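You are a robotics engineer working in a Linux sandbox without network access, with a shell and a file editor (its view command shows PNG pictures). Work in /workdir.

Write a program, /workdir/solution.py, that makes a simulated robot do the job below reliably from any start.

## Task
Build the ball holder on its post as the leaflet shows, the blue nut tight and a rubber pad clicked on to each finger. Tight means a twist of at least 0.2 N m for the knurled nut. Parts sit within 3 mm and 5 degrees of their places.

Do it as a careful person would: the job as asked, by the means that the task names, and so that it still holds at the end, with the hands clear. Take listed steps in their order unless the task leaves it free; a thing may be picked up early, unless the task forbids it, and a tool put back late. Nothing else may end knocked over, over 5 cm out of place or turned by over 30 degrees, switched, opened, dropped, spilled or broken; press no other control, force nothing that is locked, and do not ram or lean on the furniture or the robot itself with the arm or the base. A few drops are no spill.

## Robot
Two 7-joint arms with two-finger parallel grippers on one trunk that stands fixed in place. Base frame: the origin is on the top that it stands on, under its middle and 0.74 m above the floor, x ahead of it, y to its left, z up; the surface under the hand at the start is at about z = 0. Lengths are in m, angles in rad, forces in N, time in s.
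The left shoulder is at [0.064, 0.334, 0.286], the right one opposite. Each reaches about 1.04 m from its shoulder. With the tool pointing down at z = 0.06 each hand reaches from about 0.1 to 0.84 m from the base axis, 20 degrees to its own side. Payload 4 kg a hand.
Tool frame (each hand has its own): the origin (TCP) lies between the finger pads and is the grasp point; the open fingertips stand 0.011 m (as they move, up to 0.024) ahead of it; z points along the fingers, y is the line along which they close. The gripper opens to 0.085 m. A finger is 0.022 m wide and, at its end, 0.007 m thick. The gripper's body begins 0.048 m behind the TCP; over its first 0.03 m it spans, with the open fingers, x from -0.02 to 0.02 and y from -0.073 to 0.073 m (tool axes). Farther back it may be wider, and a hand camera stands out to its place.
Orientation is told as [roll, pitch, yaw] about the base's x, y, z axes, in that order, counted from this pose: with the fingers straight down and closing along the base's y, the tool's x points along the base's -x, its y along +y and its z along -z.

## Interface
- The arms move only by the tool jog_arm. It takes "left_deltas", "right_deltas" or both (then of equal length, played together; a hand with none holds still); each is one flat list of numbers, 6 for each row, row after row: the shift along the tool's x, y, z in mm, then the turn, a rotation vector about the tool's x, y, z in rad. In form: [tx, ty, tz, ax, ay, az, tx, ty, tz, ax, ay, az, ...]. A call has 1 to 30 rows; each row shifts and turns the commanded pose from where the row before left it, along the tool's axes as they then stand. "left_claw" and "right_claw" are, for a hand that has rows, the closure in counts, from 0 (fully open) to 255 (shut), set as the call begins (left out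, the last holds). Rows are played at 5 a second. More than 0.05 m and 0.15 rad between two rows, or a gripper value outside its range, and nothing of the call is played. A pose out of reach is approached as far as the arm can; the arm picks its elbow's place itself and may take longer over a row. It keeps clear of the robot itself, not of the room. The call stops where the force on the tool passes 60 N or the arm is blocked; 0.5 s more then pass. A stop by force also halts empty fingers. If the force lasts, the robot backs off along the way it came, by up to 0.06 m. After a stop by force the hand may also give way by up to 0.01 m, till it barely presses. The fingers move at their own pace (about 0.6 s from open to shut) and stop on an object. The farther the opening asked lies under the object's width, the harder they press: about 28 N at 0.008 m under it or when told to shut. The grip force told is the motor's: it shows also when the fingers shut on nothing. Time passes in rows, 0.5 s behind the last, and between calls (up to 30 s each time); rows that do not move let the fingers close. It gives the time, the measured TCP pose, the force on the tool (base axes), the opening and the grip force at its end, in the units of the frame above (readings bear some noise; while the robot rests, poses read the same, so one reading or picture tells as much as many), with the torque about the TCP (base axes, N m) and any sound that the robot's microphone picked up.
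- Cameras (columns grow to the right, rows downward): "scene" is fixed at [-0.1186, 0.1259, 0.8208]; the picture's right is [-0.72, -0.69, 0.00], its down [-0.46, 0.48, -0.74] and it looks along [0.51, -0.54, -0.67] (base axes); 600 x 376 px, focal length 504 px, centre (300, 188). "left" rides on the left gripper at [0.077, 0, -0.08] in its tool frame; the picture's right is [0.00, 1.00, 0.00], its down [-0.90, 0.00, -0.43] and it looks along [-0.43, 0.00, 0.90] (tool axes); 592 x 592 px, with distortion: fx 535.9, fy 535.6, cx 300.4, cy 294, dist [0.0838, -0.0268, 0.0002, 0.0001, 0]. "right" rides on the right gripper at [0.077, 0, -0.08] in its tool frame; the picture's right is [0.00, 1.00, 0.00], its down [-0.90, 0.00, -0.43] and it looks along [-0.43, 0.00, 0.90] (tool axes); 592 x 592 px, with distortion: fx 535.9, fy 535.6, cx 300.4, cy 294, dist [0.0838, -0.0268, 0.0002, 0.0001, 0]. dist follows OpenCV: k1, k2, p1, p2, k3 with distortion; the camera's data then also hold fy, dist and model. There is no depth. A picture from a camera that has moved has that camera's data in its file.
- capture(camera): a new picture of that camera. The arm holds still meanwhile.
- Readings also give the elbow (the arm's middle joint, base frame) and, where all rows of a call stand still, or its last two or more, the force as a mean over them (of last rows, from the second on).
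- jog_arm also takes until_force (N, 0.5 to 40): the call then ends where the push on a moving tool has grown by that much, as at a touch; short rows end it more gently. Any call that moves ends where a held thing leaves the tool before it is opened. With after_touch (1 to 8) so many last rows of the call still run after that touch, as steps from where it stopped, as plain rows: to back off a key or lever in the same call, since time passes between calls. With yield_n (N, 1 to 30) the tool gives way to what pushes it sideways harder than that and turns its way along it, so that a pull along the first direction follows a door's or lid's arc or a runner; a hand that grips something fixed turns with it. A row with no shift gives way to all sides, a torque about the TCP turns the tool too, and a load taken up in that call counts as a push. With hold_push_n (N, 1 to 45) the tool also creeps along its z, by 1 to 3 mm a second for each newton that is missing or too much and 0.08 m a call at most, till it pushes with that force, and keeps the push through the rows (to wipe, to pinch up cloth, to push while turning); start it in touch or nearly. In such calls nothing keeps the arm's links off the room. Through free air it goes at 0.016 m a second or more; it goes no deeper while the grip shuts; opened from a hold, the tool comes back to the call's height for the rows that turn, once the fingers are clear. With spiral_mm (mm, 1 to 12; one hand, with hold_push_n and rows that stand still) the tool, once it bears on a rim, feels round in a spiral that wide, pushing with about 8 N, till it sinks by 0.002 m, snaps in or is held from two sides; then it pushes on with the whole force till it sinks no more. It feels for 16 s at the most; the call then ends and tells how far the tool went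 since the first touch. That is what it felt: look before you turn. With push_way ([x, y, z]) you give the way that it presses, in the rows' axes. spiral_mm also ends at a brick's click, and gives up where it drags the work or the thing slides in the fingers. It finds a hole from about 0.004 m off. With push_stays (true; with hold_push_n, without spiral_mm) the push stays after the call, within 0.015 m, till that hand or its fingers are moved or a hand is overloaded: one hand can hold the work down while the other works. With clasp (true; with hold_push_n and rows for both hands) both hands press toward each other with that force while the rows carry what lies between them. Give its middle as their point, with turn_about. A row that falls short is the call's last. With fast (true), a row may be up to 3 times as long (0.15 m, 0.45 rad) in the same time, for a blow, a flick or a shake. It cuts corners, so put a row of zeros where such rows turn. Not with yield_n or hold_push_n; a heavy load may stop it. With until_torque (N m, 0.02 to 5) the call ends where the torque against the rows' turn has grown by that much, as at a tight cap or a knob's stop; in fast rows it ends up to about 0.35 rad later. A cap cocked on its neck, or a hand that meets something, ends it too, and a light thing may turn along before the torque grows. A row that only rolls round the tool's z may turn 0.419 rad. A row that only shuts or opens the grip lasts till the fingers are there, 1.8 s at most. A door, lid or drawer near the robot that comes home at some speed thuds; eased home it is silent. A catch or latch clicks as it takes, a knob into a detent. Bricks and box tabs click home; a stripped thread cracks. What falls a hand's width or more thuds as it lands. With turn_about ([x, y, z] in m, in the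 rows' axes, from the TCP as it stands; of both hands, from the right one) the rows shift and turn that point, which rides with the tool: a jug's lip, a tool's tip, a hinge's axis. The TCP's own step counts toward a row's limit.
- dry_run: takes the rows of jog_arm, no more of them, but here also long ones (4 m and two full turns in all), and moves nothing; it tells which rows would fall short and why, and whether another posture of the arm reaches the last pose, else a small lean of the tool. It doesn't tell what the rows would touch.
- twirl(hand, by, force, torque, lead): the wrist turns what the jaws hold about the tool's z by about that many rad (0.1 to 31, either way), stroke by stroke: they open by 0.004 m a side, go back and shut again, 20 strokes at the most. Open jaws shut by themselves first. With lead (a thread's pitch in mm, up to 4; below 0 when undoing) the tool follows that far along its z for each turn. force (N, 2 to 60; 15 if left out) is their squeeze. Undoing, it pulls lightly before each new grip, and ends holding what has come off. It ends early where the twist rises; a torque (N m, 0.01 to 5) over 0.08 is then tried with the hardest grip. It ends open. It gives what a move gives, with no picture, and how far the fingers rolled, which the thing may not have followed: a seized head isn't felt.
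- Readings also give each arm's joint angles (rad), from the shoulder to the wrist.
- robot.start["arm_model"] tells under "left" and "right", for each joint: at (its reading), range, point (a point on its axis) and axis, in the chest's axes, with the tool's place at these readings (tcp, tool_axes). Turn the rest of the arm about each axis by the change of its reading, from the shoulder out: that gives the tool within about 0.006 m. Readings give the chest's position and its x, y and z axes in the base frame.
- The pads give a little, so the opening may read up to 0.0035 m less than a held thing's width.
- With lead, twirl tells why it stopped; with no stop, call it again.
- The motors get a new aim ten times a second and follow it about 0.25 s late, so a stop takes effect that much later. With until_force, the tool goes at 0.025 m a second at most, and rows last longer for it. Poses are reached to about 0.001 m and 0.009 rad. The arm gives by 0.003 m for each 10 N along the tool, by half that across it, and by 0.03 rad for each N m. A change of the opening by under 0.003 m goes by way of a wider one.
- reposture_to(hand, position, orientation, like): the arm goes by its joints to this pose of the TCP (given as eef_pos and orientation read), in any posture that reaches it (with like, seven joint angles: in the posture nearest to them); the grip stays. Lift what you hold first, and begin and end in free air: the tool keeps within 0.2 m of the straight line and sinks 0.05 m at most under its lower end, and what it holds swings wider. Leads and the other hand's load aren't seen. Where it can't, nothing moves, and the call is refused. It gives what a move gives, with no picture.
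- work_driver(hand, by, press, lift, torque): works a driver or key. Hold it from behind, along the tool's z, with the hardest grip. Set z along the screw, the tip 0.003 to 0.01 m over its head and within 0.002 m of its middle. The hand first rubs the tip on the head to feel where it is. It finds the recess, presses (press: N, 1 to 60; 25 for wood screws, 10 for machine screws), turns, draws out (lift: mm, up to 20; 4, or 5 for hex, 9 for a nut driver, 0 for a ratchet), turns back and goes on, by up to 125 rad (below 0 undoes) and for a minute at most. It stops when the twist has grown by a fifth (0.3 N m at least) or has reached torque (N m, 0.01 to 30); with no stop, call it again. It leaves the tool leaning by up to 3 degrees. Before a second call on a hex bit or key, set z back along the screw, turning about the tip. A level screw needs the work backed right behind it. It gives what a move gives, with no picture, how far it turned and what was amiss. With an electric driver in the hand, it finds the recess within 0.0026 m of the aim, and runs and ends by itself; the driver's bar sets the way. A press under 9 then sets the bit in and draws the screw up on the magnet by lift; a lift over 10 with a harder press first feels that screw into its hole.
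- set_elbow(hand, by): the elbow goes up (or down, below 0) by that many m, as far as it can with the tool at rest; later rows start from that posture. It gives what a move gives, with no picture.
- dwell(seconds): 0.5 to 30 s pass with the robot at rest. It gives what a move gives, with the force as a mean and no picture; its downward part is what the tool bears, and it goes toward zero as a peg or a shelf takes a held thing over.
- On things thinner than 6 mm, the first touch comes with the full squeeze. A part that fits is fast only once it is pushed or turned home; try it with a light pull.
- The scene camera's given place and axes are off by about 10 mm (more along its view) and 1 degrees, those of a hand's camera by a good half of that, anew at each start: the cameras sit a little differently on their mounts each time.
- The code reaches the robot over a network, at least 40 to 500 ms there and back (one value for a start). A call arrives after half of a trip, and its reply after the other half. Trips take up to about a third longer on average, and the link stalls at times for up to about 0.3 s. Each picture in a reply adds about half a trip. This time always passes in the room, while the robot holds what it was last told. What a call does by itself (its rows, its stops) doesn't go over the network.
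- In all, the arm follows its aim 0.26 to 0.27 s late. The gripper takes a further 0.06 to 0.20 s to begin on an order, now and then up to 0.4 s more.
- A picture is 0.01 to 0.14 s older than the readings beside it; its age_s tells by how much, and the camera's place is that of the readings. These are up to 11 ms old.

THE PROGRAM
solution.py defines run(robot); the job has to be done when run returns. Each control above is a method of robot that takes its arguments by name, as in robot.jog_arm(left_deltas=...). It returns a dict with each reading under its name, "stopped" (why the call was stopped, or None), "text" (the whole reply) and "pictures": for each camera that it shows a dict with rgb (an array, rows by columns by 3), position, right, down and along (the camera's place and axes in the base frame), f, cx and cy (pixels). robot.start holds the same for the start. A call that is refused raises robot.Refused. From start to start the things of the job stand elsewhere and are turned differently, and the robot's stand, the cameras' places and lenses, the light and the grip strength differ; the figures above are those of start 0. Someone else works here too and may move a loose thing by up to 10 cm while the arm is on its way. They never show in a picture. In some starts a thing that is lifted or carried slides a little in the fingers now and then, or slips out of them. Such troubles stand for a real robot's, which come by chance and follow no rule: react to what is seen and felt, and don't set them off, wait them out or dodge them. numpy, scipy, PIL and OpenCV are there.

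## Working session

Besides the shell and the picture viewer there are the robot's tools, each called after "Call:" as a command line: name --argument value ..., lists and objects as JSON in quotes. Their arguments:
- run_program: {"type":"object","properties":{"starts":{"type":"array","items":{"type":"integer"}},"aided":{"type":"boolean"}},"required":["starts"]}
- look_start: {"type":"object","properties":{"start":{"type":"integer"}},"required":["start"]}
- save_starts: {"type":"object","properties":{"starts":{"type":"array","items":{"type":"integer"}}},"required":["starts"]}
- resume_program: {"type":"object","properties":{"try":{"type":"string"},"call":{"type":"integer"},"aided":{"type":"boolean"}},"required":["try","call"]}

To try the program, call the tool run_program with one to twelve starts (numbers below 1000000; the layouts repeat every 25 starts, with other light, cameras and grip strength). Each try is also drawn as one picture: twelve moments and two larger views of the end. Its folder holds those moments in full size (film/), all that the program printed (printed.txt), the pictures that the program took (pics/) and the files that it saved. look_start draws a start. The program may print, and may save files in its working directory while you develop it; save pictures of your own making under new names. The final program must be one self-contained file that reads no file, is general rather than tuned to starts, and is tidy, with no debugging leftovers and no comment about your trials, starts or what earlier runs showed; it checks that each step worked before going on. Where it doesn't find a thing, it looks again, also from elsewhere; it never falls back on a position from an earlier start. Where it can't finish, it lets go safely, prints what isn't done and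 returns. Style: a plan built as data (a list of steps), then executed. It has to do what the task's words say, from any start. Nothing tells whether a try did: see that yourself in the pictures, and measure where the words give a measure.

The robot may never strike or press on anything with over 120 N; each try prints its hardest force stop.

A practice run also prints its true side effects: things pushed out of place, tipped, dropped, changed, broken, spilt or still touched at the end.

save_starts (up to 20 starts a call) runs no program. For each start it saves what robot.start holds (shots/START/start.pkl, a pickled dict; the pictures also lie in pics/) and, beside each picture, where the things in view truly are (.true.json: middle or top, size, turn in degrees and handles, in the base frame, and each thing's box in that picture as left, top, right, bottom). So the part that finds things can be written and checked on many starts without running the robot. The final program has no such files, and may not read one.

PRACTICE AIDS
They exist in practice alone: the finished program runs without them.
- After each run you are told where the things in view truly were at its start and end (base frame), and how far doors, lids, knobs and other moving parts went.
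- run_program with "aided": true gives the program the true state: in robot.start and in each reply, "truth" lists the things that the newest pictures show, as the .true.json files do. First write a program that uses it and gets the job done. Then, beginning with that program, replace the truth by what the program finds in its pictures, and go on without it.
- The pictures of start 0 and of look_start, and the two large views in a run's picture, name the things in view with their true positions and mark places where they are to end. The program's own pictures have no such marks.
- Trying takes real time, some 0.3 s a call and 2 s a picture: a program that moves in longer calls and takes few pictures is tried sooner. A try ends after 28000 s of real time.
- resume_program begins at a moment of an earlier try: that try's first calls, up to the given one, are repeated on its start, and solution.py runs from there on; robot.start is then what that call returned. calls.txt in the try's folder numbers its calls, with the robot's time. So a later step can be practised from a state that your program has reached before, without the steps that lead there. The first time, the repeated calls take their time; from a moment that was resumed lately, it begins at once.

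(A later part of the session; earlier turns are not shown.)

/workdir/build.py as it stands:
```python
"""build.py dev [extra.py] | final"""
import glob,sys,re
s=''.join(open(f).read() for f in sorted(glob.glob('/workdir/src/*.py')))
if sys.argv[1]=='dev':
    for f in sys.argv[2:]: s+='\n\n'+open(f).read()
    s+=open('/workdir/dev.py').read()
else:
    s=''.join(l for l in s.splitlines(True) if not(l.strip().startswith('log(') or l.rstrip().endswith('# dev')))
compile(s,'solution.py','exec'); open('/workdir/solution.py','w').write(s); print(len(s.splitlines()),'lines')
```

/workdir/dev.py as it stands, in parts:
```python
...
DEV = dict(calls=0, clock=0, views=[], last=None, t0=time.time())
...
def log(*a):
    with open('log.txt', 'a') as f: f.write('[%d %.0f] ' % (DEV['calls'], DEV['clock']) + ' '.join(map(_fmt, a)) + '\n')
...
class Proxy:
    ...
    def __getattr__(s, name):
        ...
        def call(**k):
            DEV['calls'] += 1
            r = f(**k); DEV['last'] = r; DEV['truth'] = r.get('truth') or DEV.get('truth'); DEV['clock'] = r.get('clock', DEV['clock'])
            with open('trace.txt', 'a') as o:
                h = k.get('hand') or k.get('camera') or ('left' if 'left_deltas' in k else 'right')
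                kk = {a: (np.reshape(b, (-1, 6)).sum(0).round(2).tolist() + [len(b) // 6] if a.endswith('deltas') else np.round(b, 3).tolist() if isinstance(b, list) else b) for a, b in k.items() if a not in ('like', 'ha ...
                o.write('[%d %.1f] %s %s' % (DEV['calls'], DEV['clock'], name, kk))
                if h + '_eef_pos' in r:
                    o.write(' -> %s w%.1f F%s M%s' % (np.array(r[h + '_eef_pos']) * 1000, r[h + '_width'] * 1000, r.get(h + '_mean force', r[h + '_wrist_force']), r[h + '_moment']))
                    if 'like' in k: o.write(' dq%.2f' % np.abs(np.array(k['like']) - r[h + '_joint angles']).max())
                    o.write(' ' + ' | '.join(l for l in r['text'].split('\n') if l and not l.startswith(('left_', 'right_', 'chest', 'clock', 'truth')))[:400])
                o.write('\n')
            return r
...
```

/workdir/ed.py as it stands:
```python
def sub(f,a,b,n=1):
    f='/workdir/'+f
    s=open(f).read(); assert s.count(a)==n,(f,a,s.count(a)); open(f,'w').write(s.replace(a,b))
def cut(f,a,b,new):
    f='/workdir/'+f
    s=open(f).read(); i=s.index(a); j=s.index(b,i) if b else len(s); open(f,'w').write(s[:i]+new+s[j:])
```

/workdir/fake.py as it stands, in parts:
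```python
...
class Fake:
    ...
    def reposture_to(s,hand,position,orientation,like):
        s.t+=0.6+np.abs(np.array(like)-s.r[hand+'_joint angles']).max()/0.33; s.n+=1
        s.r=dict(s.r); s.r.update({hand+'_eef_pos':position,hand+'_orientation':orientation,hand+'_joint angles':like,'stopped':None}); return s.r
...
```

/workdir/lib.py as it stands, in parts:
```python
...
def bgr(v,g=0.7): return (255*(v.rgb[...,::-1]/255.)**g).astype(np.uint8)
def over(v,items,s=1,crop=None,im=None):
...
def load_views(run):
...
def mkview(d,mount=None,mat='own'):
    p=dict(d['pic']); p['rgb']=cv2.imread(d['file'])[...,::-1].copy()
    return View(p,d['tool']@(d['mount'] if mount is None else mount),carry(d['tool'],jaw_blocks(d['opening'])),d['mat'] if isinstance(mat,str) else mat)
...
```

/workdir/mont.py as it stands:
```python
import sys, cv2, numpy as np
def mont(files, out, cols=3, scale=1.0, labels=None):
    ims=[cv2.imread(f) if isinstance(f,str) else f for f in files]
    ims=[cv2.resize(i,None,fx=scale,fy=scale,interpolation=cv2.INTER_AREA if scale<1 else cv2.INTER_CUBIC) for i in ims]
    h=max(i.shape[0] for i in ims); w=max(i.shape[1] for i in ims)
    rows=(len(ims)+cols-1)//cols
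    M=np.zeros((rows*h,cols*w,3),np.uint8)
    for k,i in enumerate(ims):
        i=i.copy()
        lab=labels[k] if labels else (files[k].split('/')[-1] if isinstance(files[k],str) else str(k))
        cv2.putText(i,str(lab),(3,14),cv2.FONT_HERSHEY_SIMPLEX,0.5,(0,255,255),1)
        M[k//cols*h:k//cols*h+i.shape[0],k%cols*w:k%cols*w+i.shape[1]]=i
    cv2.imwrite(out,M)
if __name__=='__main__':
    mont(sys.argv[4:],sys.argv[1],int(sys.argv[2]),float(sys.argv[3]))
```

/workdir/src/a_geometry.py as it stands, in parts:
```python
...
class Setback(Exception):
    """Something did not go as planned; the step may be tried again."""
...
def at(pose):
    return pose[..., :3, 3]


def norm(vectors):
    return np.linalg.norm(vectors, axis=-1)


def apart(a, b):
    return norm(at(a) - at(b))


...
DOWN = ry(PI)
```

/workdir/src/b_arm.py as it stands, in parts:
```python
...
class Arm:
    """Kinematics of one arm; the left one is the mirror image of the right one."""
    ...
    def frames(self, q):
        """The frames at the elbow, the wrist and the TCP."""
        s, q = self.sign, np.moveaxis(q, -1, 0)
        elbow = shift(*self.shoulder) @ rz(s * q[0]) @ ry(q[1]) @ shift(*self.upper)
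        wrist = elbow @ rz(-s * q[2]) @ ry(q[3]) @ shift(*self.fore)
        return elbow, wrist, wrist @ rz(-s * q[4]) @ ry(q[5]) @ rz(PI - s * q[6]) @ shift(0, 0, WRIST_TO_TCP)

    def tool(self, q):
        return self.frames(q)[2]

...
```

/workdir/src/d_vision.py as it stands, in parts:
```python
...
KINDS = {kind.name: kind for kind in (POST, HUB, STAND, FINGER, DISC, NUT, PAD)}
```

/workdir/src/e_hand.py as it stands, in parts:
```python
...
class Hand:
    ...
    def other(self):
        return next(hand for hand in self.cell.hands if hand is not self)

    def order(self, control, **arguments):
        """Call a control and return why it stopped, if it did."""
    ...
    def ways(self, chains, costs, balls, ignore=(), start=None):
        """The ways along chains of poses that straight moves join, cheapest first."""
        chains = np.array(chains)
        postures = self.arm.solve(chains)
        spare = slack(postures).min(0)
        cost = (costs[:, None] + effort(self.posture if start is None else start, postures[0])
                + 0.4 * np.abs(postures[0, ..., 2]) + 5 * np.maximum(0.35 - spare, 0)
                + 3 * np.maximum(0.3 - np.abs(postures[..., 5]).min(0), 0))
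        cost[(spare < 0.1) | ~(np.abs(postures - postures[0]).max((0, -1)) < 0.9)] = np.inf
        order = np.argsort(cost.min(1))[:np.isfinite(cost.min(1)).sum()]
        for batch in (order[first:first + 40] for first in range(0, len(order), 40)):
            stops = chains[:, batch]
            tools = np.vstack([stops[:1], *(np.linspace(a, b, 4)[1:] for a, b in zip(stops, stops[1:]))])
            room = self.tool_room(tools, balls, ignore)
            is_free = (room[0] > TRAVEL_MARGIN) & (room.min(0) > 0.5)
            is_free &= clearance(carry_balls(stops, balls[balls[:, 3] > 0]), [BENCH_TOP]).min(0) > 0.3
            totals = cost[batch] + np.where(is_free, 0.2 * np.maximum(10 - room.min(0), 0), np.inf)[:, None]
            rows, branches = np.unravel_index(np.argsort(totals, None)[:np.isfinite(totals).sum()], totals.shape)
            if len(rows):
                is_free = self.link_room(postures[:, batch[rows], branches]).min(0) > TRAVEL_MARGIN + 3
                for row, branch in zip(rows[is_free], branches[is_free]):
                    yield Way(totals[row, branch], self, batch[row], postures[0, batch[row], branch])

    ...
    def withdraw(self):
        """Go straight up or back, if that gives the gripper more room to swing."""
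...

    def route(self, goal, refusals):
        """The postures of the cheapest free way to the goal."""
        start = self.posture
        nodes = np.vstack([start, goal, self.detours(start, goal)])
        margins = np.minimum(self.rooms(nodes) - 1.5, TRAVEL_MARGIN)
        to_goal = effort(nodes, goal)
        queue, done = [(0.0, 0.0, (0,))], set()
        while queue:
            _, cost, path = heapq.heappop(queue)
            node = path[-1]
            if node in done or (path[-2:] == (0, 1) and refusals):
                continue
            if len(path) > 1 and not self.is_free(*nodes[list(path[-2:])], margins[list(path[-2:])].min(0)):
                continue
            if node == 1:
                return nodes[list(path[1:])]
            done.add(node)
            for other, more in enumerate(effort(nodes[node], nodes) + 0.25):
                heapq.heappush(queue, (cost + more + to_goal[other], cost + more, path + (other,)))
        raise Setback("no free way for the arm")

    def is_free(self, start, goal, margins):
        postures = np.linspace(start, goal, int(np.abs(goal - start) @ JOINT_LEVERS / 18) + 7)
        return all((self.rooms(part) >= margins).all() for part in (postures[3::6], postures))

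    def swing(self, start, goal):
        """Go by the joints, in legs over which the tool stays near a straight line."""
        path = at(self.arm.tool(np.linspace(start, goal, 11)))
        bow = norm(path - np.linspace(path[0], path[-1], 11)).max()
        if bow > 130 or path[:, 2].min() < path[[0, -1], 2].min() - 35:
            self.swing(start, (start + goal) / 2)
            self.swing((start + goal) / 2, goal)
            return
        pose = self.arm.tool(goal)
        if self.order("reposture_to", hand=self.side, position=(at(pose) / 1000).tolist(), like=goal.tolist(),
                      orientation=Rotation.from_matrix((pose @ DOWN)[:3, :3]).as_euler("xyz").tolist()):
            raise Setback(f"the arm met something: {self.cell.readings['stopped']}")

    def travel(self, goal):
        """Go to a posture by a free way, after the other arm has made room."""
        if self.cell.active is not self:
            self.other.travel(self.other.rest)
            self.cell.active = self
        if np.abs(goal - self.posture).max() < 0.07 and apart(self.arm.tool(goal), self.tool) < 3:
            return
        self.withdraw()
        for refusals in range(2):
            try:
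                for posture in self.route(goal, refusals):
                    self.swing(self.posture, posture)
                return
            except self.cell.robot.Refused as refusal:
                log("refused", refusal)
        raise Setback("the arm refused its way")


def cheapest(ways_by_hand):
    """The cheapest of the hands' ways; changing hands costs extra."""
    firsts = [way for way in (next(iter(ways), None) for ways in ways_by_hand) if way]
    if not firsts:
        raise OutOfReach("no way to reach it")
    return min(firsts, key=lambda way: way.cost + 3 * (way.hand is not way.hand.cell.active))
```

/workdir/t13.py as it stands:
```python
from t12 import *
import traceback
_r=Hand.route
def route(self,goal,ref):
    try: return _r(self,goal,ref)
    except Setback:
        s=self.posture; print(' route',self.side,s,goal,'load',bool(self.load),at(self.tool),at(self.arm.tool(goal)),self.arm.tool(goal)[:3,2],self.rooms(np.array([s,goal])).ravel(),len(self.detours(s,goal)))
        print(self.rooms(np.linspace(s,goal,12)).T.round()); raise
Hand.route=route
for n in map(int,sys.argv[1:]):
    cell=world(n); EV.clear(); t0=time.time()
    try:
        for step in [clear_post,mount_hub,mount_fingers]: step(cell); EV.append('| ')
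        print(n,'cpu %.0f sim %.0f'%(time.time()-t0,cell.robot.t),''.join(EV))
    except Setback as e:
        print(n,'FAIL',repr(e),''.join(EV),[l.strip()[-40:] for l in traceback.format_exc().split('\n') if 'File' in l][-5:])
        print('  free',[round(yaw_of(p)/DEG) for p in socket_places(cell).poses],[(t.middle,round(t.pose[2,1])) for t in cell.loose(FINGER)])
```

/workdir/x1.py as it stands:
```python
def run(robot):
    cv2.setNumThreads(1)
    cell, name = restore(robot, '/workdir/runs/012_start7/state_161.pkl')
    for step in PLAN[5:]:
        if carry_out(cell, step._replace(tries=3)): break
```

```bash
cd /workdir; cat runs/013_start7/log.txt; tail -22 runs/013_start7/trace.txt | sed 's/left joints allow[^|]*//; s/right joints allow[^|]*//' | cut -c1-260
```

```text
[165 275] take holder finger left [ 402.02 -213.43   10.6 ] 191.23 [-0.24 -5.5  -1.76  0.06 -0.    0.14] 8.23 22 E[-0.2 -0.4  0.7  0.8  0.6]
[168 278] take holder finger left [ 401.79 -213.22   10.6 ] 201.63 [-0.03  0.04  0.05 -0.03 -0.01 -0.02] 8.89 28 E[-0.4 -0.3  0.7  0.5 -0.8]
[173 286] grasp holder finger 20.60 [-0.3 -0.2  0.1]
[176 288] hold holder finger 0.80 0.83 [ 0.06  0.27  0.81 -2.01 -2.53  0.6 ] E[ 0.1  0.7  1.2  1.7 -0. ] E[0.7 0.1 0.2 0.1 0.4]
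[178 292] refused it found no way there; nothing moved
[179 292] refused it found no way there; nothing moved
[179 292] SETBACK put the six fingers in the hub Setback('the arm refused its way')
[183 297] hold holder finger 0.79 0.83 [ 0.04  0.04 -0.02  0.06 -0.03 -0.  ] E[ 0.4 -0.3 -0.5 -0.2  0.5] E[ 0.4 -0.3 -0.5 -0.2  0.4]
[183 297] carry 13 0.39 [ 0.78  0.99 -0.7   1.35 -2.07 -1.05  0.48]
[185 302] relay holder finger [ 408.12 -197.75   10.58] -0.01
[190 309] take holder finger left [ 408.12 -197.3    10.6 ] 214.60 [ 0.09  0.18 -0.07 -0.06  0.   -0.04] 8.73 34 E[ 0.6 -0.   0.3 -0.4 -2.9]
[194 316] grasp holder finger 20.50 [ 1.  -0.4  0.7]
[197 319] hold holder finger 0.97 0.84 [0.07 0.71 0.07 3.2  0.67 0.98] E[-0.4  0.7  0.6 -0.4  2. ] E[-0.1  0.7  0.8  0.4 -0.5]
[199 322] refused it found no way there; nothing moved
[200 322] refused it found no way there; nothing moved
[200 322] SETBACK put the six fingers in the hub Setback('the arm refused its way')
[204 327] hold holder finger 0.98 0.84 [ 0.04 -0.06 -0.   -0.58 -0.24 -0.32] E[-0.3  0.2  0.3  0.6 -0.6] E[-0.3  0.2  0.3  0.5 -0.2]
[204 327] carry 101 1.99 [ 1.06  0.95 -0.37  1.37 -2.09 -1.03  0.33]
[206 332] relay holder finger [ 407.54 -197.57   13.41] -0.13
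[211 339] take holder finger left [ 408.   -197.64   10.6 ] 214.14 [ 0.46  0.36 -0.05 -0.08  0.   -0.06] 8.52 34 E[ 0.5  0.6  0.4 -0.5 -4. ]
[216 347] grasp holder finger 20.50 [ 0.   0.4 -0.4]
[219 349] hold holder finger 0.98 0.83 [-0.28  0.16 -0.19 -3.2  -0.38 -1.97] E[ 0.   1.1  0.6 -0.5 -4.1] E[ 0.1  0.6  0.6 -0.4 -1.2]
[221 354] refused it found no way there; nothing moved
[222 354] refused it found no way there; nothing moved
[222 354] SETBACK put the six fingers in the hub Setback('the arm refused its way')
[197 318.7] capture {'camera': 'left'}
[198 322.0] reposture_to {'position': [0.495, -0.308, 0.199], 'orientation': [0.676, -0.156, -1.98]} -> [ 495.3 -307.8  199. ] w20.5 F[0.0, -0.3, -0.5] M[-0.02, -0.01, -0.01] dq0.03 
[201 324.6] jog_arm {'left_deltas': [-4.69, 18.52, -23.13, 0.0, 0.0, -0.0, 3], 'until_force': 5.0} -> [ 495.6 -308.1  228.8] w20.5 F[-0.5, 0.0, -0.1] M[0.01, -0.02, 0.0] 
[202 326.3] reposture_to {'position': [0.4, -0.195, 0.073], 'orientation': [0.419, 0.381, -2.167]} -> [ 399.8 -194.7   73.9] w20.5 F[-0.7, 0.2, 0.7] M[-0.01, 0.0, 0.01] dq0.02 
[203 327.1] jog_arm {'left_deltas': [0.0, 0.0, 0.0, 0.0, 0.0, 0.0, 1]} -> [ 399.7 -194.5   73.4] w20.5 F[-0.12, 0.53, -0.07] M[-0.01, 0.0, -0.01] 
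[204 327.1] capture {'camera': 'left'}
[205 329.8] jog_arm {'left_deltas': [-13.33, -12.93, 29.6, 0.01, 0.01, 0.01, 3], 'until_force': 5.0} -> [ 398.6 -195.1   38.7] w20.5 F[0.2, 0.4, -0.4] M[0.02, -0.01, -0.01] 
[206 332.1] jog_arm {'left_deltas': [-2.28, -2.17, 5.11, -0.0, 0.0, -0.0, 9], 'until_force': 2} -> [ 399.2 -195.4   33.3] w20.5 F[1.1, -0.9, 0.1] M[0.03, 0.01, -0.04] 
[207 333.4] jog_arm {'left_deltas': [0.0, 0.0, 0.0, 0.0, 0.0, 0.0, 1], 'left_claw': 160} -> [ 399.2 -195.4   33.3] w31.9 F[0.04, 0.23, -0.42] M[0.0, -0.01, 0.0] 
[208 335.8] jog_arm {'left_deltas': [0.0, -0.0, -40.0, -0.0, 0.0, -0.0, 8], 'until_force': 5.0} -> [ 378.8 -199.1   66.5] w31.9 F[-0.3, -1.1, -0.3] M[0.01, 0.01, 0.01] 
[209 337.4] reposture_to {'position': [0.365, -0.208, 0.102], 'orientation': [0.285, 0.409, -2.215]} -> [ 365.4 -207.5  101.9] w31.9 F[-0.9, 0.5, -0.4] M[-0.03, 0.0, -0.02] dq0.04 
[210 338.9] jog_arm {'left_deltas': [0.0, 0.0, 0.0, 0.0, 0.0, 0.0, 1], 'left_claw': 0} -> [ 365.5 -207.5  101.6] w85.2 F[0.03, -0.26, 0.35] M[0.01, -0.01, -0.01] 
[211 338.9] capture {'camera': 'left'}
[212 340.8] jog_arm {'left_deltas': [-0.9, 0.44, 29.67, -0.0, 0.01, -0.0, 3], 'left_claw': 163} -> [ 378.2 -205.8   74.5] w30.5 F[0.0, 0.2, -0.3] M[0.03, -0.03, 0.01] 
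[213 343.6] jog_arm {'left_deltas': [1.53, -0.48, 49.82, 0.0, -0.0, 0.0, 3], 'until_force': 5.0} -> [ 400.8 -196.1   31.6] w30.5 F[-0.1, 0.2, -0.2] M[0.0, -0.01, -0.01] 
[214 344.6] jog_arm {'left_deltas': [-0.64, 1.29, 0.45, 0.0, -0.0, 0.0, 2], 'until_force': 5.0} -> [ 402.  -197.    31.1] w30.5 F[-0.3, 0.5, -0.7] M[0.02, 0.01, -0.01] 
[215 345.6] jog_arm {'left_deltas': [-0.43, -0.02, -0.41, 0.0, -0.0, 0.0, 2], 'until_force': 5.0} -> [ 402.5 -197.3   31.3] w30.5 F[0.1, -0.5, 0.0] M[0.0, 0.01, -0.02] 
[216 347.1] jog_arm {'left_deltas': [0.0, 0.0, 0.0, 0.0, 0.0, 0.0, 1], 'left_claw': 255} -> [ 401.8 -197.7   31.7] w20.5 F[-0.12, 0.23, 0.08] M[-0.03, 0.02, 0.01] 
[217 348.1] jog_arm {'left_deltas': [3.14, 1.55, -6.74, -0.0, 0.0, 0.0, 2]} -> [ 402.1 -197.3   39.2] w20.5 F[0.2, -0.3, 0.3] M[-0.04, -0.01, -0.02] 
[218 349.2] jog_arm {'left_deltas': [-0.42, -0.37, -35.33, -0.0, 0.0, 0.0, 3]} -> [ 385.1 -202.    70.4] w20.5 F[0.8, -0.9, -0.2] M[0.02, -0.01, 0.02] 
[219 349.2] capture {'camera': 'left'}
[220 354.3] reposture_to {'position': [0.523, -0.378, 0.186], 'orientation': [0.8, -0.579, -2.046]} -> [ 522.6 -377.6  185.1] w20.5 F[0.7, -0.4, 1.2] M[-0.01, -0.03, -0.01] dq0.02 
```

```bash
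cd /workdir; python3 - <<'E'
from ed import *
sub('dev.py',"            r = f(**k); DEV['last']","""            try: r = f(**k)
            except s.Refused as e:
                q = DEV['last'] and DEV['last'].get(k.get('hand', 'left') + '_joint angles')
                log('REFUSED', name, {a: np.round(b, 3).tolist() if isinstance(b, list) else b for a, b in k.items()}, 'from', q, e); raise
            DEV['last']""")
sub('dev.py',"DEV['last'] = r; DEV['truth']","DEV['last'] = r; DEV['truth']")
sub('src/e_hand.py','''            except self.cell.robot.Refused as refusal:
                log("refused", refusal)
''','''            except self.cell.robot.Refused:
                continue
''')
E
sed -i 's/tries=3/tries=1/' x1.py; python3 build.py dev x1.py; grep -n "^17[5-9] " runs/013_start7/calls.txt | head; head -3 runs/013_start7/calls.txt
```

```text
1652 lines
175:175 288.5 s jog_arm
176:176 288.6 s capture
177:177 291.6 s reposture_to
178:178 294.0 s jog_arm
179:179 296.3 s reposture_to
1 0.1 s capture
2 3.2 s reposture_to
3 6.5 s reposture_to
```

Call:
resume_program --try "012_start7" --call 161 --aided true

```text
start 7: the program ran to its end; ended at 291 s after 18 calls; force stops 0; side effects: holder finger4 is still touched; picture: runs/014_start7/film.png
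truly, at the start (base frame, m): holder hub middle [0.427, -0.026, 0.013], turned 42.0 degrees; holder finger middle [0.248, 0.119, 0.009], turned 60.0 degrees; holder finger middle [0.131, 0.088, 0.01], turned -106.0 degrees; holder finger middle [0.041, 0.207, 0.01], turned 17.0 degrees; holder finger middle [0.412, -0.204, 0.009], turned -104.0 degrees; holder finger middle [0.172, -0.161, 0.009], turned -35.0 degrees; clamp disc middle [0.437, -0.362, 0.004], turned 151.0 degrees; knurled nut middle [0.075, -0.171, 0.008], turned 172.0 degrees; rubber pad middle [0.283, -0.047, 0.009], turned 22.0 degrees; rubber pad middle [0.346, 0.215, 0.009], turned -160.0 degrees; rubber pad middle [0.146, -0.075, 0.009], turned -74.0 degrees; rubber pad middle [0.057, -0.218, 0.009], turned 19.0 degrees; rubber pad middle [0.326, -0.209, 0.009], turned -177.0 degrees; leaflet middle [0.604, -0.133, 0.133], turned -89.0 degrees; parts bin middle [0.59, 0.195, 0.063], turned -88.0 degrees; finger stand middle [0.324, 0.084, 0.011], turned -91.0 degrees
truly, at the end (base frame, m): holder hub middle [0.265, -0.13, 0.047], turned 30.0 degrees; holder finger middle [0.248, 0.119, 0.009], turned 60.0 degrees; holder finger middle [0.131, 0.088, 0.01], turned -106.0 degrees; holder finger middle [0.041, 0.207, 0.01], turned 17.0 degrees; holder finger middle [0.26, -0.489, 0.009], turned 66.0 degrees; holder finger middle [0.483, -0.285, 0.095], turned -87.0 degrees; holder finger middle [0.182, 0.031, 0.01], turned -58.0 degrees; clamp disc middle [0.437, -0.362, 0.004], turned 151.0 degrees; knurled nut middle [0.075, -0.171, 0.008], turned 172.0 degrees; rubber pad middle [0.447, -0.111, 0.009], turned 62.0 degrees; rubber pad middle [0.346, 0.215, 0.009], turned -160.0 degrees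; rubber pad middle [0.245, 0.049, 0.009], turned -63.0 degrees; rubber pad middle [0.057, -0.218, 0.009], turned 19.0 degrees; rubber pad middle [0.447, -0.271, 0.009], turned -135.0 degrees; finger stand middle [0.34, -0.345, 0.011], turned -90.0 degrees; leaflet middle [0.604, -0.133, 0.133], turned -89.0 degrees
t 290.8 cpu 3 calls 179
```

```bash
cd /workdir; cat runs/014_start7/log.txt | cut -c1-420; cat > t15.py <<'E'
from lib import *
import re,ast
for l in open('runs/014_start7/log.txt'):
    if 'REFUSED' in l:
        k=ast.literal_eval(l[l.index('{'):l.index('}')+1]); q0=np.array(ast.literal_eval(l[l.index('from')+5:l.index(' it found')])); q1=np.array(k['like'])
        a=Arm(k['hand']); qs=np.linspace(q0,q1,9); P=at(a.tool(qs)); print(np.c_[P,P-np.linspace(P[0],P[-1],9),at(a.frames(qs)[1]),at(a.frames(qs)[0])].round())
E
python3 t15.py; python3 -c "
import pickle
s=pickle.load(open('shots/0/start.pkl','rb'))
for j in s['arm_model']['left']['joints'] if 'joints' in s['arm_model']['left'] else s['arm_model']['left']: print(j)"
```

```text
[165 274] take holder finger left [ 401.81 -213.06   10.6 ] 191.16 [-0.48 -5.68 -1.57  0.05 -0.01  0.14] 8.23 22 E[-0.4 -0.1  0.7  0.6  0.3]
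[168 278] take holder finger left [ 401.64 -213.29   10.6 ] 201.28 [ 0.36 -0.04 -0.05 -0.02 -0.   -0.01] 8.66 28 E[-0.5 -0.4  0.7  0.4 -0.8]
[173 286] grasp holder finger 20.50 [0.4 0.  0.1]
[176 288] hold holder finger 0.76 0.82 [-0.51  0.19  0.66 -2.2  -2.42 -0.57] E[ 0.5  0.6  0.5  0.3 -0.7] E[ 0.6 -0.3 -0.5 -0.2 -0.1]
[178 291] REFUSED reposture_to {'hand': 'left', 'position': [0.33, -0.143, 0.139], 'like': [0.284, 1.057, -0.35, 1.585, -1.033, 1.164, -1.683], 'orientation': [-1.202, -0.497, -0.865]} from (0.64, 0.96, -0.69, 1.39, -1.92, -0.56, 0.09) it found no way there; nothing moved
[179 291] REFUSED reposture_to {'hand': 'left', 'position': [0.406, -0.244, 0.168], 'like': [0.419, 0.937, -0.35, 1.537, -1.275, 0.809, -1.313], 'orientation': [-0.729, -0.927, -1.042]} from (0.64, 0.96, -0.69, 1.39, -1.92, -0.56, 0.09) it found no way there; nothing moved
[179 291] SETBACK put the six fingers in the hub Setback('the arm refused its way')
[[ 467. -281.  116.    0.    0.    0.  363. -139.  371.  344.  134.  527.]
 [ 487. -299.  121.   37.  -35.    2.  389. -117.  352.  354.  145.  523.]
 [ 493. -308.  126.   60.  -62.    4.  413.  -94.  334.  365.  157.  518.]
 [ 486. -309.  129.   71.  -80.    4.  436.  -68.  317.  375.  169.  514.]
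 [ 468. -299.  130.   69.  -87.    2.  456.  -41.  299.  384.  182.  510.]
 [ 440. -278.  129.   58.  -83.   -2.  474.  -11.  283.  393.  195.  506.]
 [ 405. -244.  129.   41.  -66.   -5.  490.   19.  267.  401.  209.  501.]
 [ 368. -199.  131.   21.  -38.   -5.  504.   51.  252.  408.  224.  497.]
 [ 330. -143.  139.    0.    0.    0.  515.   84.  237.  415.  239.  492.]]
[[ 467. -281.  116.    0.    0.    0.  363. -139.  371.  344.  134.  527.]
 [ 484. -297.  127.   25.  -21.    4.  382. -123.  361.  348.  142.  528.]
 [ 493. -308.  138.   42.  -37.    9.  400. -106.  352.  353.  150.  529.]
 [ 494. -314.  148.   50.  -47.   12.  417.  -88.  344.  357.  159.  530.]
 [ 488. -314.  156.   51.  -52.   13.  434.  -68.  335.  361.  167.  531.]
 [ 474. -307.  161.   45.  -50.   12.  449.  -48.  328.  365.  176.  532.]
 [ 455. -293.  165.   34.  -40.    9.  464.  -26.  320.  368.  185.  533.]
 [ 432. -272.  167.   18.  -24.    5.  478.   -4.  313.  372.  194.  534.]
 [ 406. -244.  168.    0.    0.    0.  491.   20.  307.  375.  203.  535.]]
at
range
point
axis
slides
tcp
tool_axes
```

```bash
cd /workdir; cat > x2.py <<'E'
def run(robot):
    arm=Arm('left')
    def go(q):
        pose=arm.tool(q)
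        try:
            r=robot.reposture_to(hand='left', position=(at(pose) / 1000).tolist(), like=q.tolist(), orientation=Rotation.from_matrix((pose @ DOWN)[:3, :3]).as_euler("xyz").tolist())
            log('ok',q,np.array(r['left_joint angles'])-q); return True
        except robot.Refused: return False
    q0=np.array([0.64, 0.96, -0.69, 1.39, -1.92, -0.56, 0.09]); q1=np.array([0.284, 1.057, -0.35, 1.585, -1.033, 1.164, -1.683])
    for s in (1,0.5,0.25,0.1,0.2,0.3,0.4,0.5,0.6,0.8,1): log(s,go(q0+s*(q1-q0)))
E
python3 build.py dev x2.py; sed 's/left joints allow[^|]*//' runs/014_start7/trace.txt | grep reposture | cut -c1-200
```

```text
1657 lines
[162 272.0] reposture_to {'position': [0.292, -0.196, 0.147], 'orientation': [0.262, 0.019, -2.383]} -> [ 291.4 -196.3  147.4] w71.9 F[-0.3, 0.3, 0.5] M[0.02, 0.03, 0.04] dq0.01 
[163 273.3] reposture_to {'position': [0.382, -0.196, 0.107], 'orientation': [0.262, 0.019, -2.383]} -> [ 381.8 -195.9  107. ] w71.9 F[-0.7, 0.9, 0.2] M[-0.04, 0.01, 0.0] dq0.01 
[166 276.8] reposture_to {'position': [0.374, -0.205, 0.107], 'orientation': [0.266, 0.184, -2.32]} -> [ 373.4 -205.9  106.9] w85.5 F[0.3, 0.5, 1.0] M[-0.03, 0.03, 0.05] dq0.01 
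[177 290.8] reposture_to {'position': [0.472, -0.28, 0.117], 'orientation': [0.54, -0.295, -2.046]} -> [ 471.4 -280.4  117. ] w20.5 F[0.0, -0.2, 0.0] M[0.02, 0.01, 0.0] dq0.01 
```

Call:
resume_program --try "014_start7" --call 177 --aided true

```text
start 7: the program ran to its end; ended at 305 s after 11 calls; force stops 0; side effects: holder finger4 is still touched; picture: runs/015_start7/film.png
truly, at the start (base frame, m): holder hub middle [0.427, -0.026, 0.013], turned 42.0 degrees; holder finger middle [0.248, 0.119, 0.009], turned 60.0 degrees; holder finger middle [0.131, 0.088, 0.01], turned -106.0 degrees; holder finger middle [0.041, 0.207, 0.01], turned 17.0 degrees; holder finger middle [0.412, -0.204, 0.009], turned -104.0 degrees; holder finger middle [0.172, -0.161, 0.009], turned -35.0 degrees; clamp disc middle [0.437, -0.362, 0.004], turned 151.0 degrees; knurled nut middle [0.075, -0.171, 0.008], turned 172.0 degrees; rubber pad middle [0.283, -0.047, 0.009], turned 22.0 degrees; rubber pad middle [0.346, 0.215, 0.009], turned -160.0 degrees; rubber pad middle [0.146, -0.075, 0.009], turned -74.0 degrees; rubber pad middle [0.057, -0.218, 0.009], turned 19.0 degrees; rubber pad middle [0.326, -0.209, 0.009], turned -177.0 degrees; leaflet middle [0.604, -0.133, 0.133], turned -89.0 degrees; parts bin middle [0.59, 0.195, 0.063], turned -88.0 degrees; finger stand middle [0.324, 0.084, 0.011], turned -91.0 degrees
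truly, at the end (base frame, m): holder hub middle [0.265, -0.13, 0.047], turned 30.0 degrees; holder finger middle [0.248, 0.119, 0.009], turned 60.0 degrees; holder finger middle [0.131, 0.088, 0.01], turned -106.0 degrees; holder finger middle [0.041, 0.207, 0.01], turned 17.0 degrees; holder finger middle [0.26, -0.489, 0.009], turned 66.0 degrees; holder finger middle [0.311, -0.156, 0.128], turned -32.0 degrees; holder finger middle [0.182, 0.031, 0.01], turned -58.0 degrees; clamp disc middle [0.437, -0.362, 0.004], turned 151.0 degrees; knurled nut middle [0.075, -0.171, 0.008], turned 172.0 degrees; rubber pad middle [0.447, -0.111, 0.009], turned 62.0 degrees; rubber pad middle [0.346, 0.215, 0.009], turned -160.0 degrees; rubber pad middle [0.245, 0.049, 0.009], turned -63.0 degrees; rubber pad middle [0.057, -0.218, 0.009], turned 19.0 degrees; rubber pad middle [0.215, -0.316, 0.009], turned -178.0 degrees; finger stand middle [0.34, -0.345, 0.011], turned -90.0 degrees; finger stand middle [0.324, 0.084, 0.011], turned -91.0 degrees
t 305.1 cpu 0 calls 11
```

```bash
cd /workdir; cat runs/015_start7/log.txt | cut -c1-130
```

```text
[1 0] REFUSED reposture_to {'hand': 'left', 'position': [0.33, -0.143, 0.139], 'like': [0.284, 1.057, -0.35, 1.585, -1.033, 1.164,
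[1 0] 1 False
[2 0] REFUSED reposture_to {'hand': 'left', 'position': [0.468, -0.299, 0.13], 'like': [0.462, 1.008, -0.52, 1.487, -1.476, 0.302,
[2 0] 0.50 False
[3 293] ok [ 0.55  0.98 -0.6   1.44 -1.7  -0.13 -0.35] [-0.   -0.   -0.    0.    0.02  0.   -0.02]
[3 293] 0.25 True
[4 295] ok [ 0.6   0.97 -0.66  1.41 -1.83 -0.39 -0.09] [-0.    0.   -0.    0.01  0.02  0.   -0.02]
[4 295] 0.10 True
[5 296] ok [ 0.57  0.98 -0.62  1.43 -1.74 -0.22 -0.26] [ 0.    0.    0.    0.   -0.01  0.01  0.01]
[5 296] 0.20 True
[6 298] ok [ 0.53  0.99 -0.59  1.45 -1.65 -0.04 -0.44] [-0.    0.   -0.01 -0.   -0.09 -0.01  0.09]
[6 298] 0.30 True
[7 299] ok [ 0.5   1.   -0.55  1.47 -1.57  0.13 -0.62] [-0.   -0.    0.    0.   -0.01  0.    0.01]
[7 299] 0.40 True
[8 300] ok [ 0.46  1.01 -0.52  1.49 -1.48  0.3  -0.8 ] [-0.01  0.   -0.01  0.   -0.02 -0.01  0.02]
[8 300] 0.50 True
[9 301] ok [ 0.43  1.02 -0.49  1.51 -1.39  0.47 -0.97] [-0.01  0.   -0.02  0.    0.   -0.01  0.01]
[9 301] 0.60 True
[10 303] ok [ 0.36  1.04 -0.42  1.55 -1.21  0.82 -1.33] [-0.01  0.   -0.01 -0.    0.01 -0.   -0.01]
[10 303] 0.80 True
[11 305] ok [ 0.28  1.06 -0.35  1.58 -1.03  1.16 -1.68] [-0.  0. -0. -0.  0.  0. -0.]
[11 305] 1 True
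```

```bash
cd /workdir; python3 - <<'E'
from ed import *
f='src/e_hand.py'
cut(f,'    def swing(self','def cheapest','''    def swing(self, start, goal):
        """Go by the joints, in legs that the arm accepts and over which the tool stays near a straight line."""
        path, pose = at(self.arm.tool(np.linspace(start, goal, 11))), self.arm.tool(goal)
        bow = norm(path - np.linspace(path[0], path[-1], 11)).max()
        if bow < 130 and path[:, 2].min() > path[[0, -1], 2].min() - 35:
            try:
                if self.order("reposture_to", hand=self.side, position=(at(pose) / 1000).tolist(), like=goal.tolist(),
                              orientation=Rotation.from_matrix((pose @ DOWN)[:3, :3]).as_euler("xyz").tolist()):
                    raise Setback(f"the arm met something: {self.cell.readings['stopped']}")
                return
            except self.cell.robot.Refused:
                if np.abs(goal - start).max() < 0.15:
                    raise
        self.swing(start, (start + goal) / 2)
        self.swing((start + goal) / 2, goal)

    def travel(self, goal):
        """Go to a posture by a free way, after the other arm has made room."""
        if self.cell.active is not self:
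            self.other.travel(self.other.rest)
            self.cell.active = self
        if np.abs(goal - self.posture).max() > 0.07 or apart(self.arm.tool(goal), self.tool) > 3:
            self.withdraw()
            for posture in self.route(goal):
                self.swing(self.posture, posture)


''')
sub(f,'def route(self, goal, refusals):','def route(self, goal):')
sub(f,'''            if node in done or (path[-2:] == (0, 1) and refusals):
                continue
            if len(path) > 1 and not self.is_free(*nodes[list(path[-2:])], margins[list(path[-2:])].min(0)):
''','''            leg = list(path[-2:])
            if node in done or (node and not self.is_free(*nodes[leg], margins[leg].min(0))):
''')
sub(f,'''                + 3 * np.maximum(0.3 - np.abs(postures[..., 5]).min(0), 0))''','''                + 3 * np.maximum(0.3 - np.abs(postures[..., 5]).min(0), 0) + (postures[0, ..., 5] < 0))''')
sub('t13.py','def route(self,goal,ref):','def route(self,goal):'); sub('t13.py','_r(self,goal,ref)','_r(self,goal)')
sub('dev.py',"log('REFUSED', name, {a: np.round(b, 3).tolist() if isinstance(b, list) else b for a, b in k.items()}, 'from', q, e); raise","log('REFUSED', name, k.get('hand'), np.array(k.get('like', 0)), 'from', q, e); DEV['calls'] -= 1; raise")
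E
sed -i 's/tries=1/tries=3/' x1.py; python3 build.py dev x1.py
```

```text
1647 lines
```

Call:
resume_program --try "012_start7" --call 161 --aided true

```text
start 7: the program ran to its end; ended at 750 s after 273 calls; force stops 0; side effects: holder finger1 is still touched; picture: runs/016_start7/film.png
truly, at the start (base frame, m): holder hub middle [0.427, -0.026, 0.013], turned 42.0 degrees; holder finger middle [0.248, 0.119, 0.009], turned 60.0 degrees; holder finger middle [0.131, 0.088, 0.01], turned -106.0 degrees; holder finger middle [0.041, 0.207, 0.01], turned 17.0 degrees; holder finger middle [0.412, -0.204, 0.009], turned -104.0 degrees; holder finger middle [0.172, -0.161, 0.009], turned -35.0 degrees; clamp disc middle [0.437, -0.362, 0.004], turned 151.0 degrees; knurled nut middle [0.075, -0.171, 0.008], turned 172.0 degrees; rubber pad middle [0.283, -0.047, 0.009], turned 22.0 degrees; rubber pad middle [0.346, 0.215, 0.009], turned -160.0 degrees; rubber pad middle [0.146, -0.075, 0.009], turned -74.0 degrees; rubber pad middle [0.057, -0.218, 0.009], turned 19.0 degrees; rubber pad middle [0.326, -0.209, 0.009], turned -177.0 degrees; leaflet middle [0.604, -0.133, 0.133], turned -89.0 degrees; parts bin middle [0.59, 0.195, 0.063], turned -88.0 degrees; finger stand middle [0.324, 0.084, 0.011], turned -91.0 degrees
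truly, at the end (base frame, m): holder hub middle [0.265, -0.13, 0.047], turned 30.0 degrees; holder finger middle [0.219, -0.103, 0.078], turned 150.0 degrees; holder finger middle [0.406, -0.199, 0.052], turned 45.0 degrees; holder finger middle [0.041, 0.207, 0.01], turned 17.0 degrees; holder finger middle [0.265, -0.183, 0.078], turned -90.0 degrees; holder finger middle [0.219, -0.156, 0.078], turned -150.0 degrees; holder finger middle [0.311, -0.103, 0.078], turned 30.0 degrees; clamp disc middle [0.437, -0.362, 0.004], turned 151.0 degrees; knurled nut middle [0.075, -0.171, 0.008], turned 172.0 degrees; rubber pad middle [0.447, -0.111, 0.009], turned 62.0 degrees; rubber pad middle [0.346, 0.215, 0.009], turned -160.0 degrees; rubber pad middle [0.245, 0.049, 0.009], turned -63.0 degrees; rubber pad middle [0.057, -0.218, 0.009], turned 19.0 degrees; rubber pad middle [0.447, -0.271, 0.009], turned -135.0 degrees; rubber pad middle [0.215, -0.316, 0.009], turned -178.0 degrees; finger stand middle [0.34, -0.345, 0.011], turned -90.0 degrees
t 750.2 cpu 62 calls 432
```

```bash
cd /workdir; cat runs/016_start7/log.txt | cut -c1-200
```

```text
[165 275] take holder finger left [ 401.81 -213.06   10.6 ] 191.91 [-0.49 -5.62 -1.56  0.05 -0.01  0.14] 9.23 22 E[-0.4 -0.1  0.7  0.6  0.4]
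[168 278] take holder finger left [ 401.76 -213.22   10.6 ] 201.25 [ 0.25 -0.03 -0.14 -0.02 -0.   -0.01] 9.78 28 E[-0.4 -0.3  0.7  0.4 -0.7]
[173 287] grasp holder finger 20.50 [ 0.3  0.  -0.1]
[176 289] hold holder finger 0.78 0.82 [ 0.63  0.28  1.42 -1.11 -2.16 -0.04] E[-1.3  0.4  1.3  0.3  0.5] E[-0.2  0.3 -0.2 -0.4  0.3]
[178 292] REFUSED reposture_to left [ 0.28  1.04 -0.35  1.6  -1.04  1.14 -1.69] from (0.65, 0.96, -0.68, 1.39, -1.92, -0.57, 0.09) it found no way there; nothing moved
[178 292] REFUSED reposture_to left [ 0.46  1.   -0.52  1.49 -1.48  0.29 -0.8 ] from (0.65, 0.96, -0.68, 1.39, -1.92, -0.57, 0.09) it found no way there; nothing moved
[182 301] hold holder finger 0.74 0.82 [ 0.01  0.07 -0.08 -0.22 -0.16 -0.1 ] E[-0.3 -0.6 -0.   1.   0.1] E[-0.2 -0.6 -0.1  1.3  0.2]
[182 301] carry 5 3.38 [ 0.29  1.04 -0.34  1.6  -1.05  1.15 -1.68]
[186 304] near E[ 0.3 -0.2 -0.6  1.9  0.2]
[189 310] probe [0. 0. 0.] False -4.93 [ 0.6 -0.8 -0.5]
[190 314] seat False 0.42 [0.2 0.5 3.9] [0.08 0.21 0.01]
[191 314] in E[ 0.2 -0.1 -0.2  1.9 -0.8]
[194 318] finger 0.81 1.00 [-0.13 -0.02  1.12  0.11  2.22  0.16] E[-0.6  0.7  0.5 -0.  -2. ]
[194 318] == snapshot finger
[198 325] take holder finger left [181.47  18.6   10.6 ] 228.67 [-1.19 -3.23  2.64  0.27 -0.02  0.1 ] 8.75 36 E[-0.3  0.9 -0.1  0.2  0.5]
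[201 335] take holder finger left [182.06  16.41  10.6 ] 244.17 [ 2.23 -2.2   0.64  0.02 -0.    0.06] 11.97 39 E[ 0.5 -1.3 -0.6 -0.7  1.9]
[206 344] grasp holder finger 20.40 [0.6 0.2 0.4]
[209 346] hold holder finger 0.88 0.62 [ 0.11 -0.48  0.87 -2.52 -2.2   1.95] E[ 0.  -1.8  0.2 -0.6  1.1] E[ 0.3 -1.2 -0.1 -0.1 -0.2]
[213 356] hold holder finger 1.00 0.62 [-0.45  0.08  0.01 -0.75 -0.9   0.24] E[1.5 0.2 0.4 0.9 0.2] E[ 0.9  0.5  0.3 -0.3  0.1]
[213 356] carry 0 3.18 [ 0.31  0.99 -0.03  2.15 -1.65  1.34  2.19]
[217 360] near E[ 1.   0.8 -0.1 -0.4 -0.7]
[221 365] probe [0. 0. 0.] True -1.40 [0.  0.5 1.1]
[225 372] probe [1. 0. 0.] False -5.12 [0.2 0.1 0.7]
[226 376] seat True 1.26 [ 0.  -1.1  1.4] [ 0.03  0.01 -0.01]
[227 376] in E[ 1.3  1.   0.7 -0.2  0.4]
[230 380] finger 0.74 1.00 [ 0.31 -0.33  0.52 -0.05  2.84 -0.35] E[-1.5 -0.9  0.5 -0.  -3. ]
[230 380] == snapshot finger
[234 389] take holder finger right [ 270.51 -481.8    10.6 ] 220.76 [-1.04 -2.79 -1.13  0.02 -0.02  0.01] 8.05 34 E[-0.8  0.3  0.2 -0.3  1.3]
[239 397] grasp holder finger 20.50 [-0.4 -0.6  0.3]
[242 399] hold holder finger 0.98 0.82 [0.14 1.16 0.16 3.07 1.06 1.99] E[ 0.8 -0.7 -0.3 -0.5  1.4] E[ 0.1 -0.1  0.  -0.5 -1.1]
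[246 409] hold holder finger 0.84 0.82 [ 0.18 -0.05  0.25 -1.36 -1.42 -0.69] E[ 0.8 -0.6 -0.4 -0.9 -0.9] E[ 0.4 -0.6 -0.6  1.1 -0.4]
[246 409] carry 3 3.43 [-0.47  1.22 -1.01  1.68  0.14  1.52  0.15]
[250 413] near E[ 0.3 -0.4 -0.6  0.8  0.3]
[254 419] probe [0. 0. 0.] True -1.92 [-0.2 -1.   0.2]
[257 424] probe [1. 0. 0.] True -2.13 [-0.3  1.9  1. ]
[261 430] probe [0.5  0.87 0.  ] True -3.02 [-0.1  0.3 -0.3]
[262 435] seat True 0.39 [-0.6  0.6  0.3] [0.05 0.   0.02]
[263 435] in E[ 0.3 -0.3 -0.3 -0.  -0.6]
[266 439] finger 0.46 1.00 [ 0.31  0.1   0.62 -0.47  1.72  1.56] E[-0.9  0.5  0.5 -0.  -2. ]
[266 439] == snapshot finger
[270 455] take holder finger right [247.15 132.34  10.6 ] 232.36 [-0.94  0.28  0.07 -0.01  0.   -0.02] 12.70 21 E[ 0.1  0.1  0.2 -0.3  0.9]
[275 467] grasp holder finger 21.00 [-0.7 -0.6  0.2]
[278 469] hold holder finger 0.96 0.81 [ 1.33  0.23 -0.28  0.64 -0.19  0.12] E[ 0.2 -0.9  0.9 -0.3  0.5] E[ 0.3  0.4  1.3 -0.4  0.1]
[282 476] hold holder finger 0.96 0.80 [ 0.22  0.02 -0.4   0.07  0.26  0.04] E[-0.1 -0.5  1.1  0.4  0.4] E[ 0.1 -0.5  1.5  0.3  0.2]
[282 476] carry 0 9.49 [ 1.35  0.8   0.01  1.47  0.12  0.84 -1.42]
[284 480] relay holder finger [215.04 200.46  12.12] 1.31
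[290 490] take holder finger right [214.64 200.61  10.6 ] 252.72 [-0.85 -0.05  0.41  0.01  0.    0.  ] 13.13 39 E[ 0.4 -0.5  0.3  0.3 -0. ]
[295 498] grasp holder finger 20.20 [-0.1  0.   0.9]
[298 500] hold holder finger 0.98 0.54 [ 1.2   0.02 -0.69  0.91 -0.09 -0.06] E[ 0.4 -0.2  0.9  0.1 -0.1] E[ 1.7 -0.1  0.7 -0.5 -0.7]
[302 512] hold holder finger 1.00 0.25 [-0.34 -0.01  0.5  -0.01 -0.07 -0.03] E[-1.5  1.1  1.2 -0.3 -0.9] E[-1.1  0.8  0.9 -0.2 -0.9]
[302 512] carry 1 5.28 [ 1.36  1.02 -0.05  1.49  0.37  1.8   2.24]
[306 515] near E[-0.9  0.5  0.6 -0.2 -0.9]
[310 522] probe [0. 0. 0.] False -4.62 [ 0.4 -0.1 -0.4]
[311 526] seat True 2.31 [-0.1 -0.5 -0.4] [-0.02 -0.01 -0.01]
[312 526] in E[-0.4  1.3  0.8 -0.2 -1. ]
[315 530] finger 0.79 1.00 [0.08 0.21 0.84 0.07 1.52 0.14] E[ 0.8  0.1 -0.5 -0.  -2. ]
[315 530] == snapshot finger
[322 546] grasp holder finger 10.30 [-0.5 -0.1  0.7]
[325 549] hold holder finger 0.97 0.15 [-0.25  0.19 -0.36 -0.08  0.38  0.29] E[ 0.6 -0.4 -0.4 -0.1 -0.9] E[ 0.9 -0.5 -0.3 -0.4 -0.6]
[330 560] hold holder finger 0.97 0.14 [-0.14  0.05 -0.13  0.15  0.66  0.28] E[-0.2  0.  -0.2 -0.9 -1. ] E[-0.5 -0.1 -0.3 -1.2 -0.3]
[330 560] carry 1 5.41 [ 0.83  0.18  0.04  2.33 -0.02  0.64 -0.24]
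[334 563] near E[-0.6 -0.3 -0.9 -1.2  0.5]
[338 570] probe [0. 0. 0.] True -3.08 [-1.1 -0.3  0. ]
[339 574] seat True 0.12 [0.5 0.2 0.4] [ 0.01  0.02 -0.01]
[340 574] in E[-0.3  0.1 -0.2 -0.2  0.4]
[343 578] finger 0.72 0.72 [-0.19  0.48  0.63  0.3   0.16  1.03] E[-0.2  0.7 -0.5 -1.  -2. ]
[347 589] take holder finger right [120.83  78.79  10.6 ] 191.64 [ 0.59  0.63  0.62 -0.01  0.   -0.02] 12.48 20 E[-0.  -0.6  0.2 -0.2 -0.9]
[352 601] grasp holder finger 20.40 [0.2 0.  0. ]
[355 603] hold holder finger 0.61 0.83 [-1.71  0.1   0.54 -6.64 -2.    0.56] E[ 0.2  0.4 -0.2  0.1  0.1] E[-1.  -1.  -1.1 -1.2  4.4]
[358 610] hold holder finger 0.67 0.82 [ 0.69  0.09 -0.92 -0.26  0.68  0.01] E[ 0.7 -0.5 -0.9  0.4  4.2] E[0.5 0.3 0.  0.2 4.8]
[358 610] carry 135 12.99 [ 1.07  0.9  -0.36  1.36  0.2   1.2   0.91]
[360 616] relay holder finger [182.32 132.7   12.85] -0.40
[367 635] take holder finger left [180.43 132.16  10.6 ] 214.05 [-1.45  1.28  0.79  0.19 -0.01  0.08] 10.41 34 E[ 0.1  0.7 -0.2 -0.3 -0.1]
[367 635] SETBACK put the six fingers in the hub OutOfReach('no way to reach it')
[371 648] take holder finger left [180.58 131.87  10.6 ] 215.71 [ 0.21 -0.17  0.26 -0.    0.    0.  ] 10.82 34 E[ 0.3  0.4 -0.2 -0.4 -0.2]
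[376 662] grasp holder finger 21.30 [ 0.8  1.2 -0.1]
[379 664] hold holder finger 0.96 0.85 [ 1.12  0.54 -0.34  0.3  -1.09 -0.13] E[-0.1  0.  -0.1 -0.6 -0.3] E[-0.4  0.7  0.6 -0.4 -1.1]
[382 668] hold holder finger 0.94 0.85 [-0.02 -0.05 -0.01 -0.62 -0.05 -0.42] E[-1.2 -0.3  0.5 -0.3 -0.9] E[-1.2 -0.3  0.5 -0.3 -0.3]
[382 668] carry 0 8.54 [ 0.4   0.59 -0.36  2.2  -0.07  0.75  2.45]
[384 672] relay holder finger [185.92 141.23  11.61] 1.14
[389 679] take holder finger left [185.49 141.35  10.6 ] 215.79 [ 0.9  -1.03 -0.67  0.01  0.01  0.03] 9.34 34 E[-0.8  0.4  0.1  0.   1. ]
[394 687] grasp holder finger 20.20 [1.  0.2 0.5]
[397 689] hold holder finger 0.95 0.81 [ 0.24  0.75 -0.45  2.69  0.28  1.52] E[-0.  -0.8  0.1 -0.2  2. ] E[-0.1 -0.4  0.7 -0.1 -0.5]
[402 701] hold holder finger 0.99 0.60 [ 0.03 -0.02  0.08  0.08 -0.62 -0.01] E[-0.5  0.2 -0.4  0.8 -0.8] E[-0.6  0.  -0.4  1.3 -0.7]
[402 701] carry 1 4.35 [ 0.53  1.02 -0.03  1.38  2.13 -1.44  1.3 ]
[406 705] near E[-0.3  0.6  0.2  1.8 -1. ]
[410 712] probe [0. 0. 0.] True -3.01 [-0.7  1.2  0.4]
[411 716] seat True 0.30 [-0.5 -0.6  2. ] [-0.03  0.09  0.06]
[412 716] in E[-0.3  0.7 -0.2 -0.2 -0.9]
[415 720] finger 0.53 1.00 [-0.24  0.04  0.74 -0.29  1.1   1.28] E[-0.6 -0.3 -0.5 -0.  -2. ]
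[415 720] == snapshot finger
[425 742] grasp holder finger 10.40 [1.2 0.8 0.5]
[428 744] hold holder finger 0.48 0.45 [-0.05 -0.03 -1.2  -0.05  0.67 -0.25] E[-0.5 -0.5 -0.3 -0.3 -0.8] E[-0.6 -0.2  1.2 -0.  -0.2]
[428 744] SETBACK put the six fingers in the hub Setback('the holder finger does not lie in the jaws as it was taken')
[432 750] hold holder finger 0.48 0.59 [-3.43 -0.01  1.93 -0.13  3.78 -0.37] E[-0.4 -0.5  0.1  0.1 -1.4] E[-3.  -2.9  2.4  0.6 -5.2]
[432 750] SETBACK put the six fingers in the hub Setback('the holder finger does not lie in the jaws as it was taken')
```

```bash
cd /workdir; rm -f view/*.png; cat >> lib.py <<'E'
def heldview(d,size=480):
    v=mkview(d); k=KINDS[d['load']]
    return over(v,[(k,d['tool']@d['hold'])],size/592,im=bgr(v,0.55))
def bycall(run): return {d['call']:d for d in load_views(run)}
E
python3 - <<'E'
from lib import *
D=bycall('016_start7'); print(sorted(D))
cs=[176,302,355,325,428,432]
mont([heldview(D[c],500) for c in cs],'view/a.png',3,1,cs)
E
```

```text
[165, 168, 176, 182, 186, 191, 194, 198, 201, 209, 213, 217, 227, 230, 234, 242, 246, 250, 263, 266, 270, 278, 282, 290, 298, 302, 306, 312, 315, 325, 330, 334, 340, 343, 347, 355, 358, 367, 371, 379, 382, 389, 397, 402, 406, 412, 415, 428, 432]
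```

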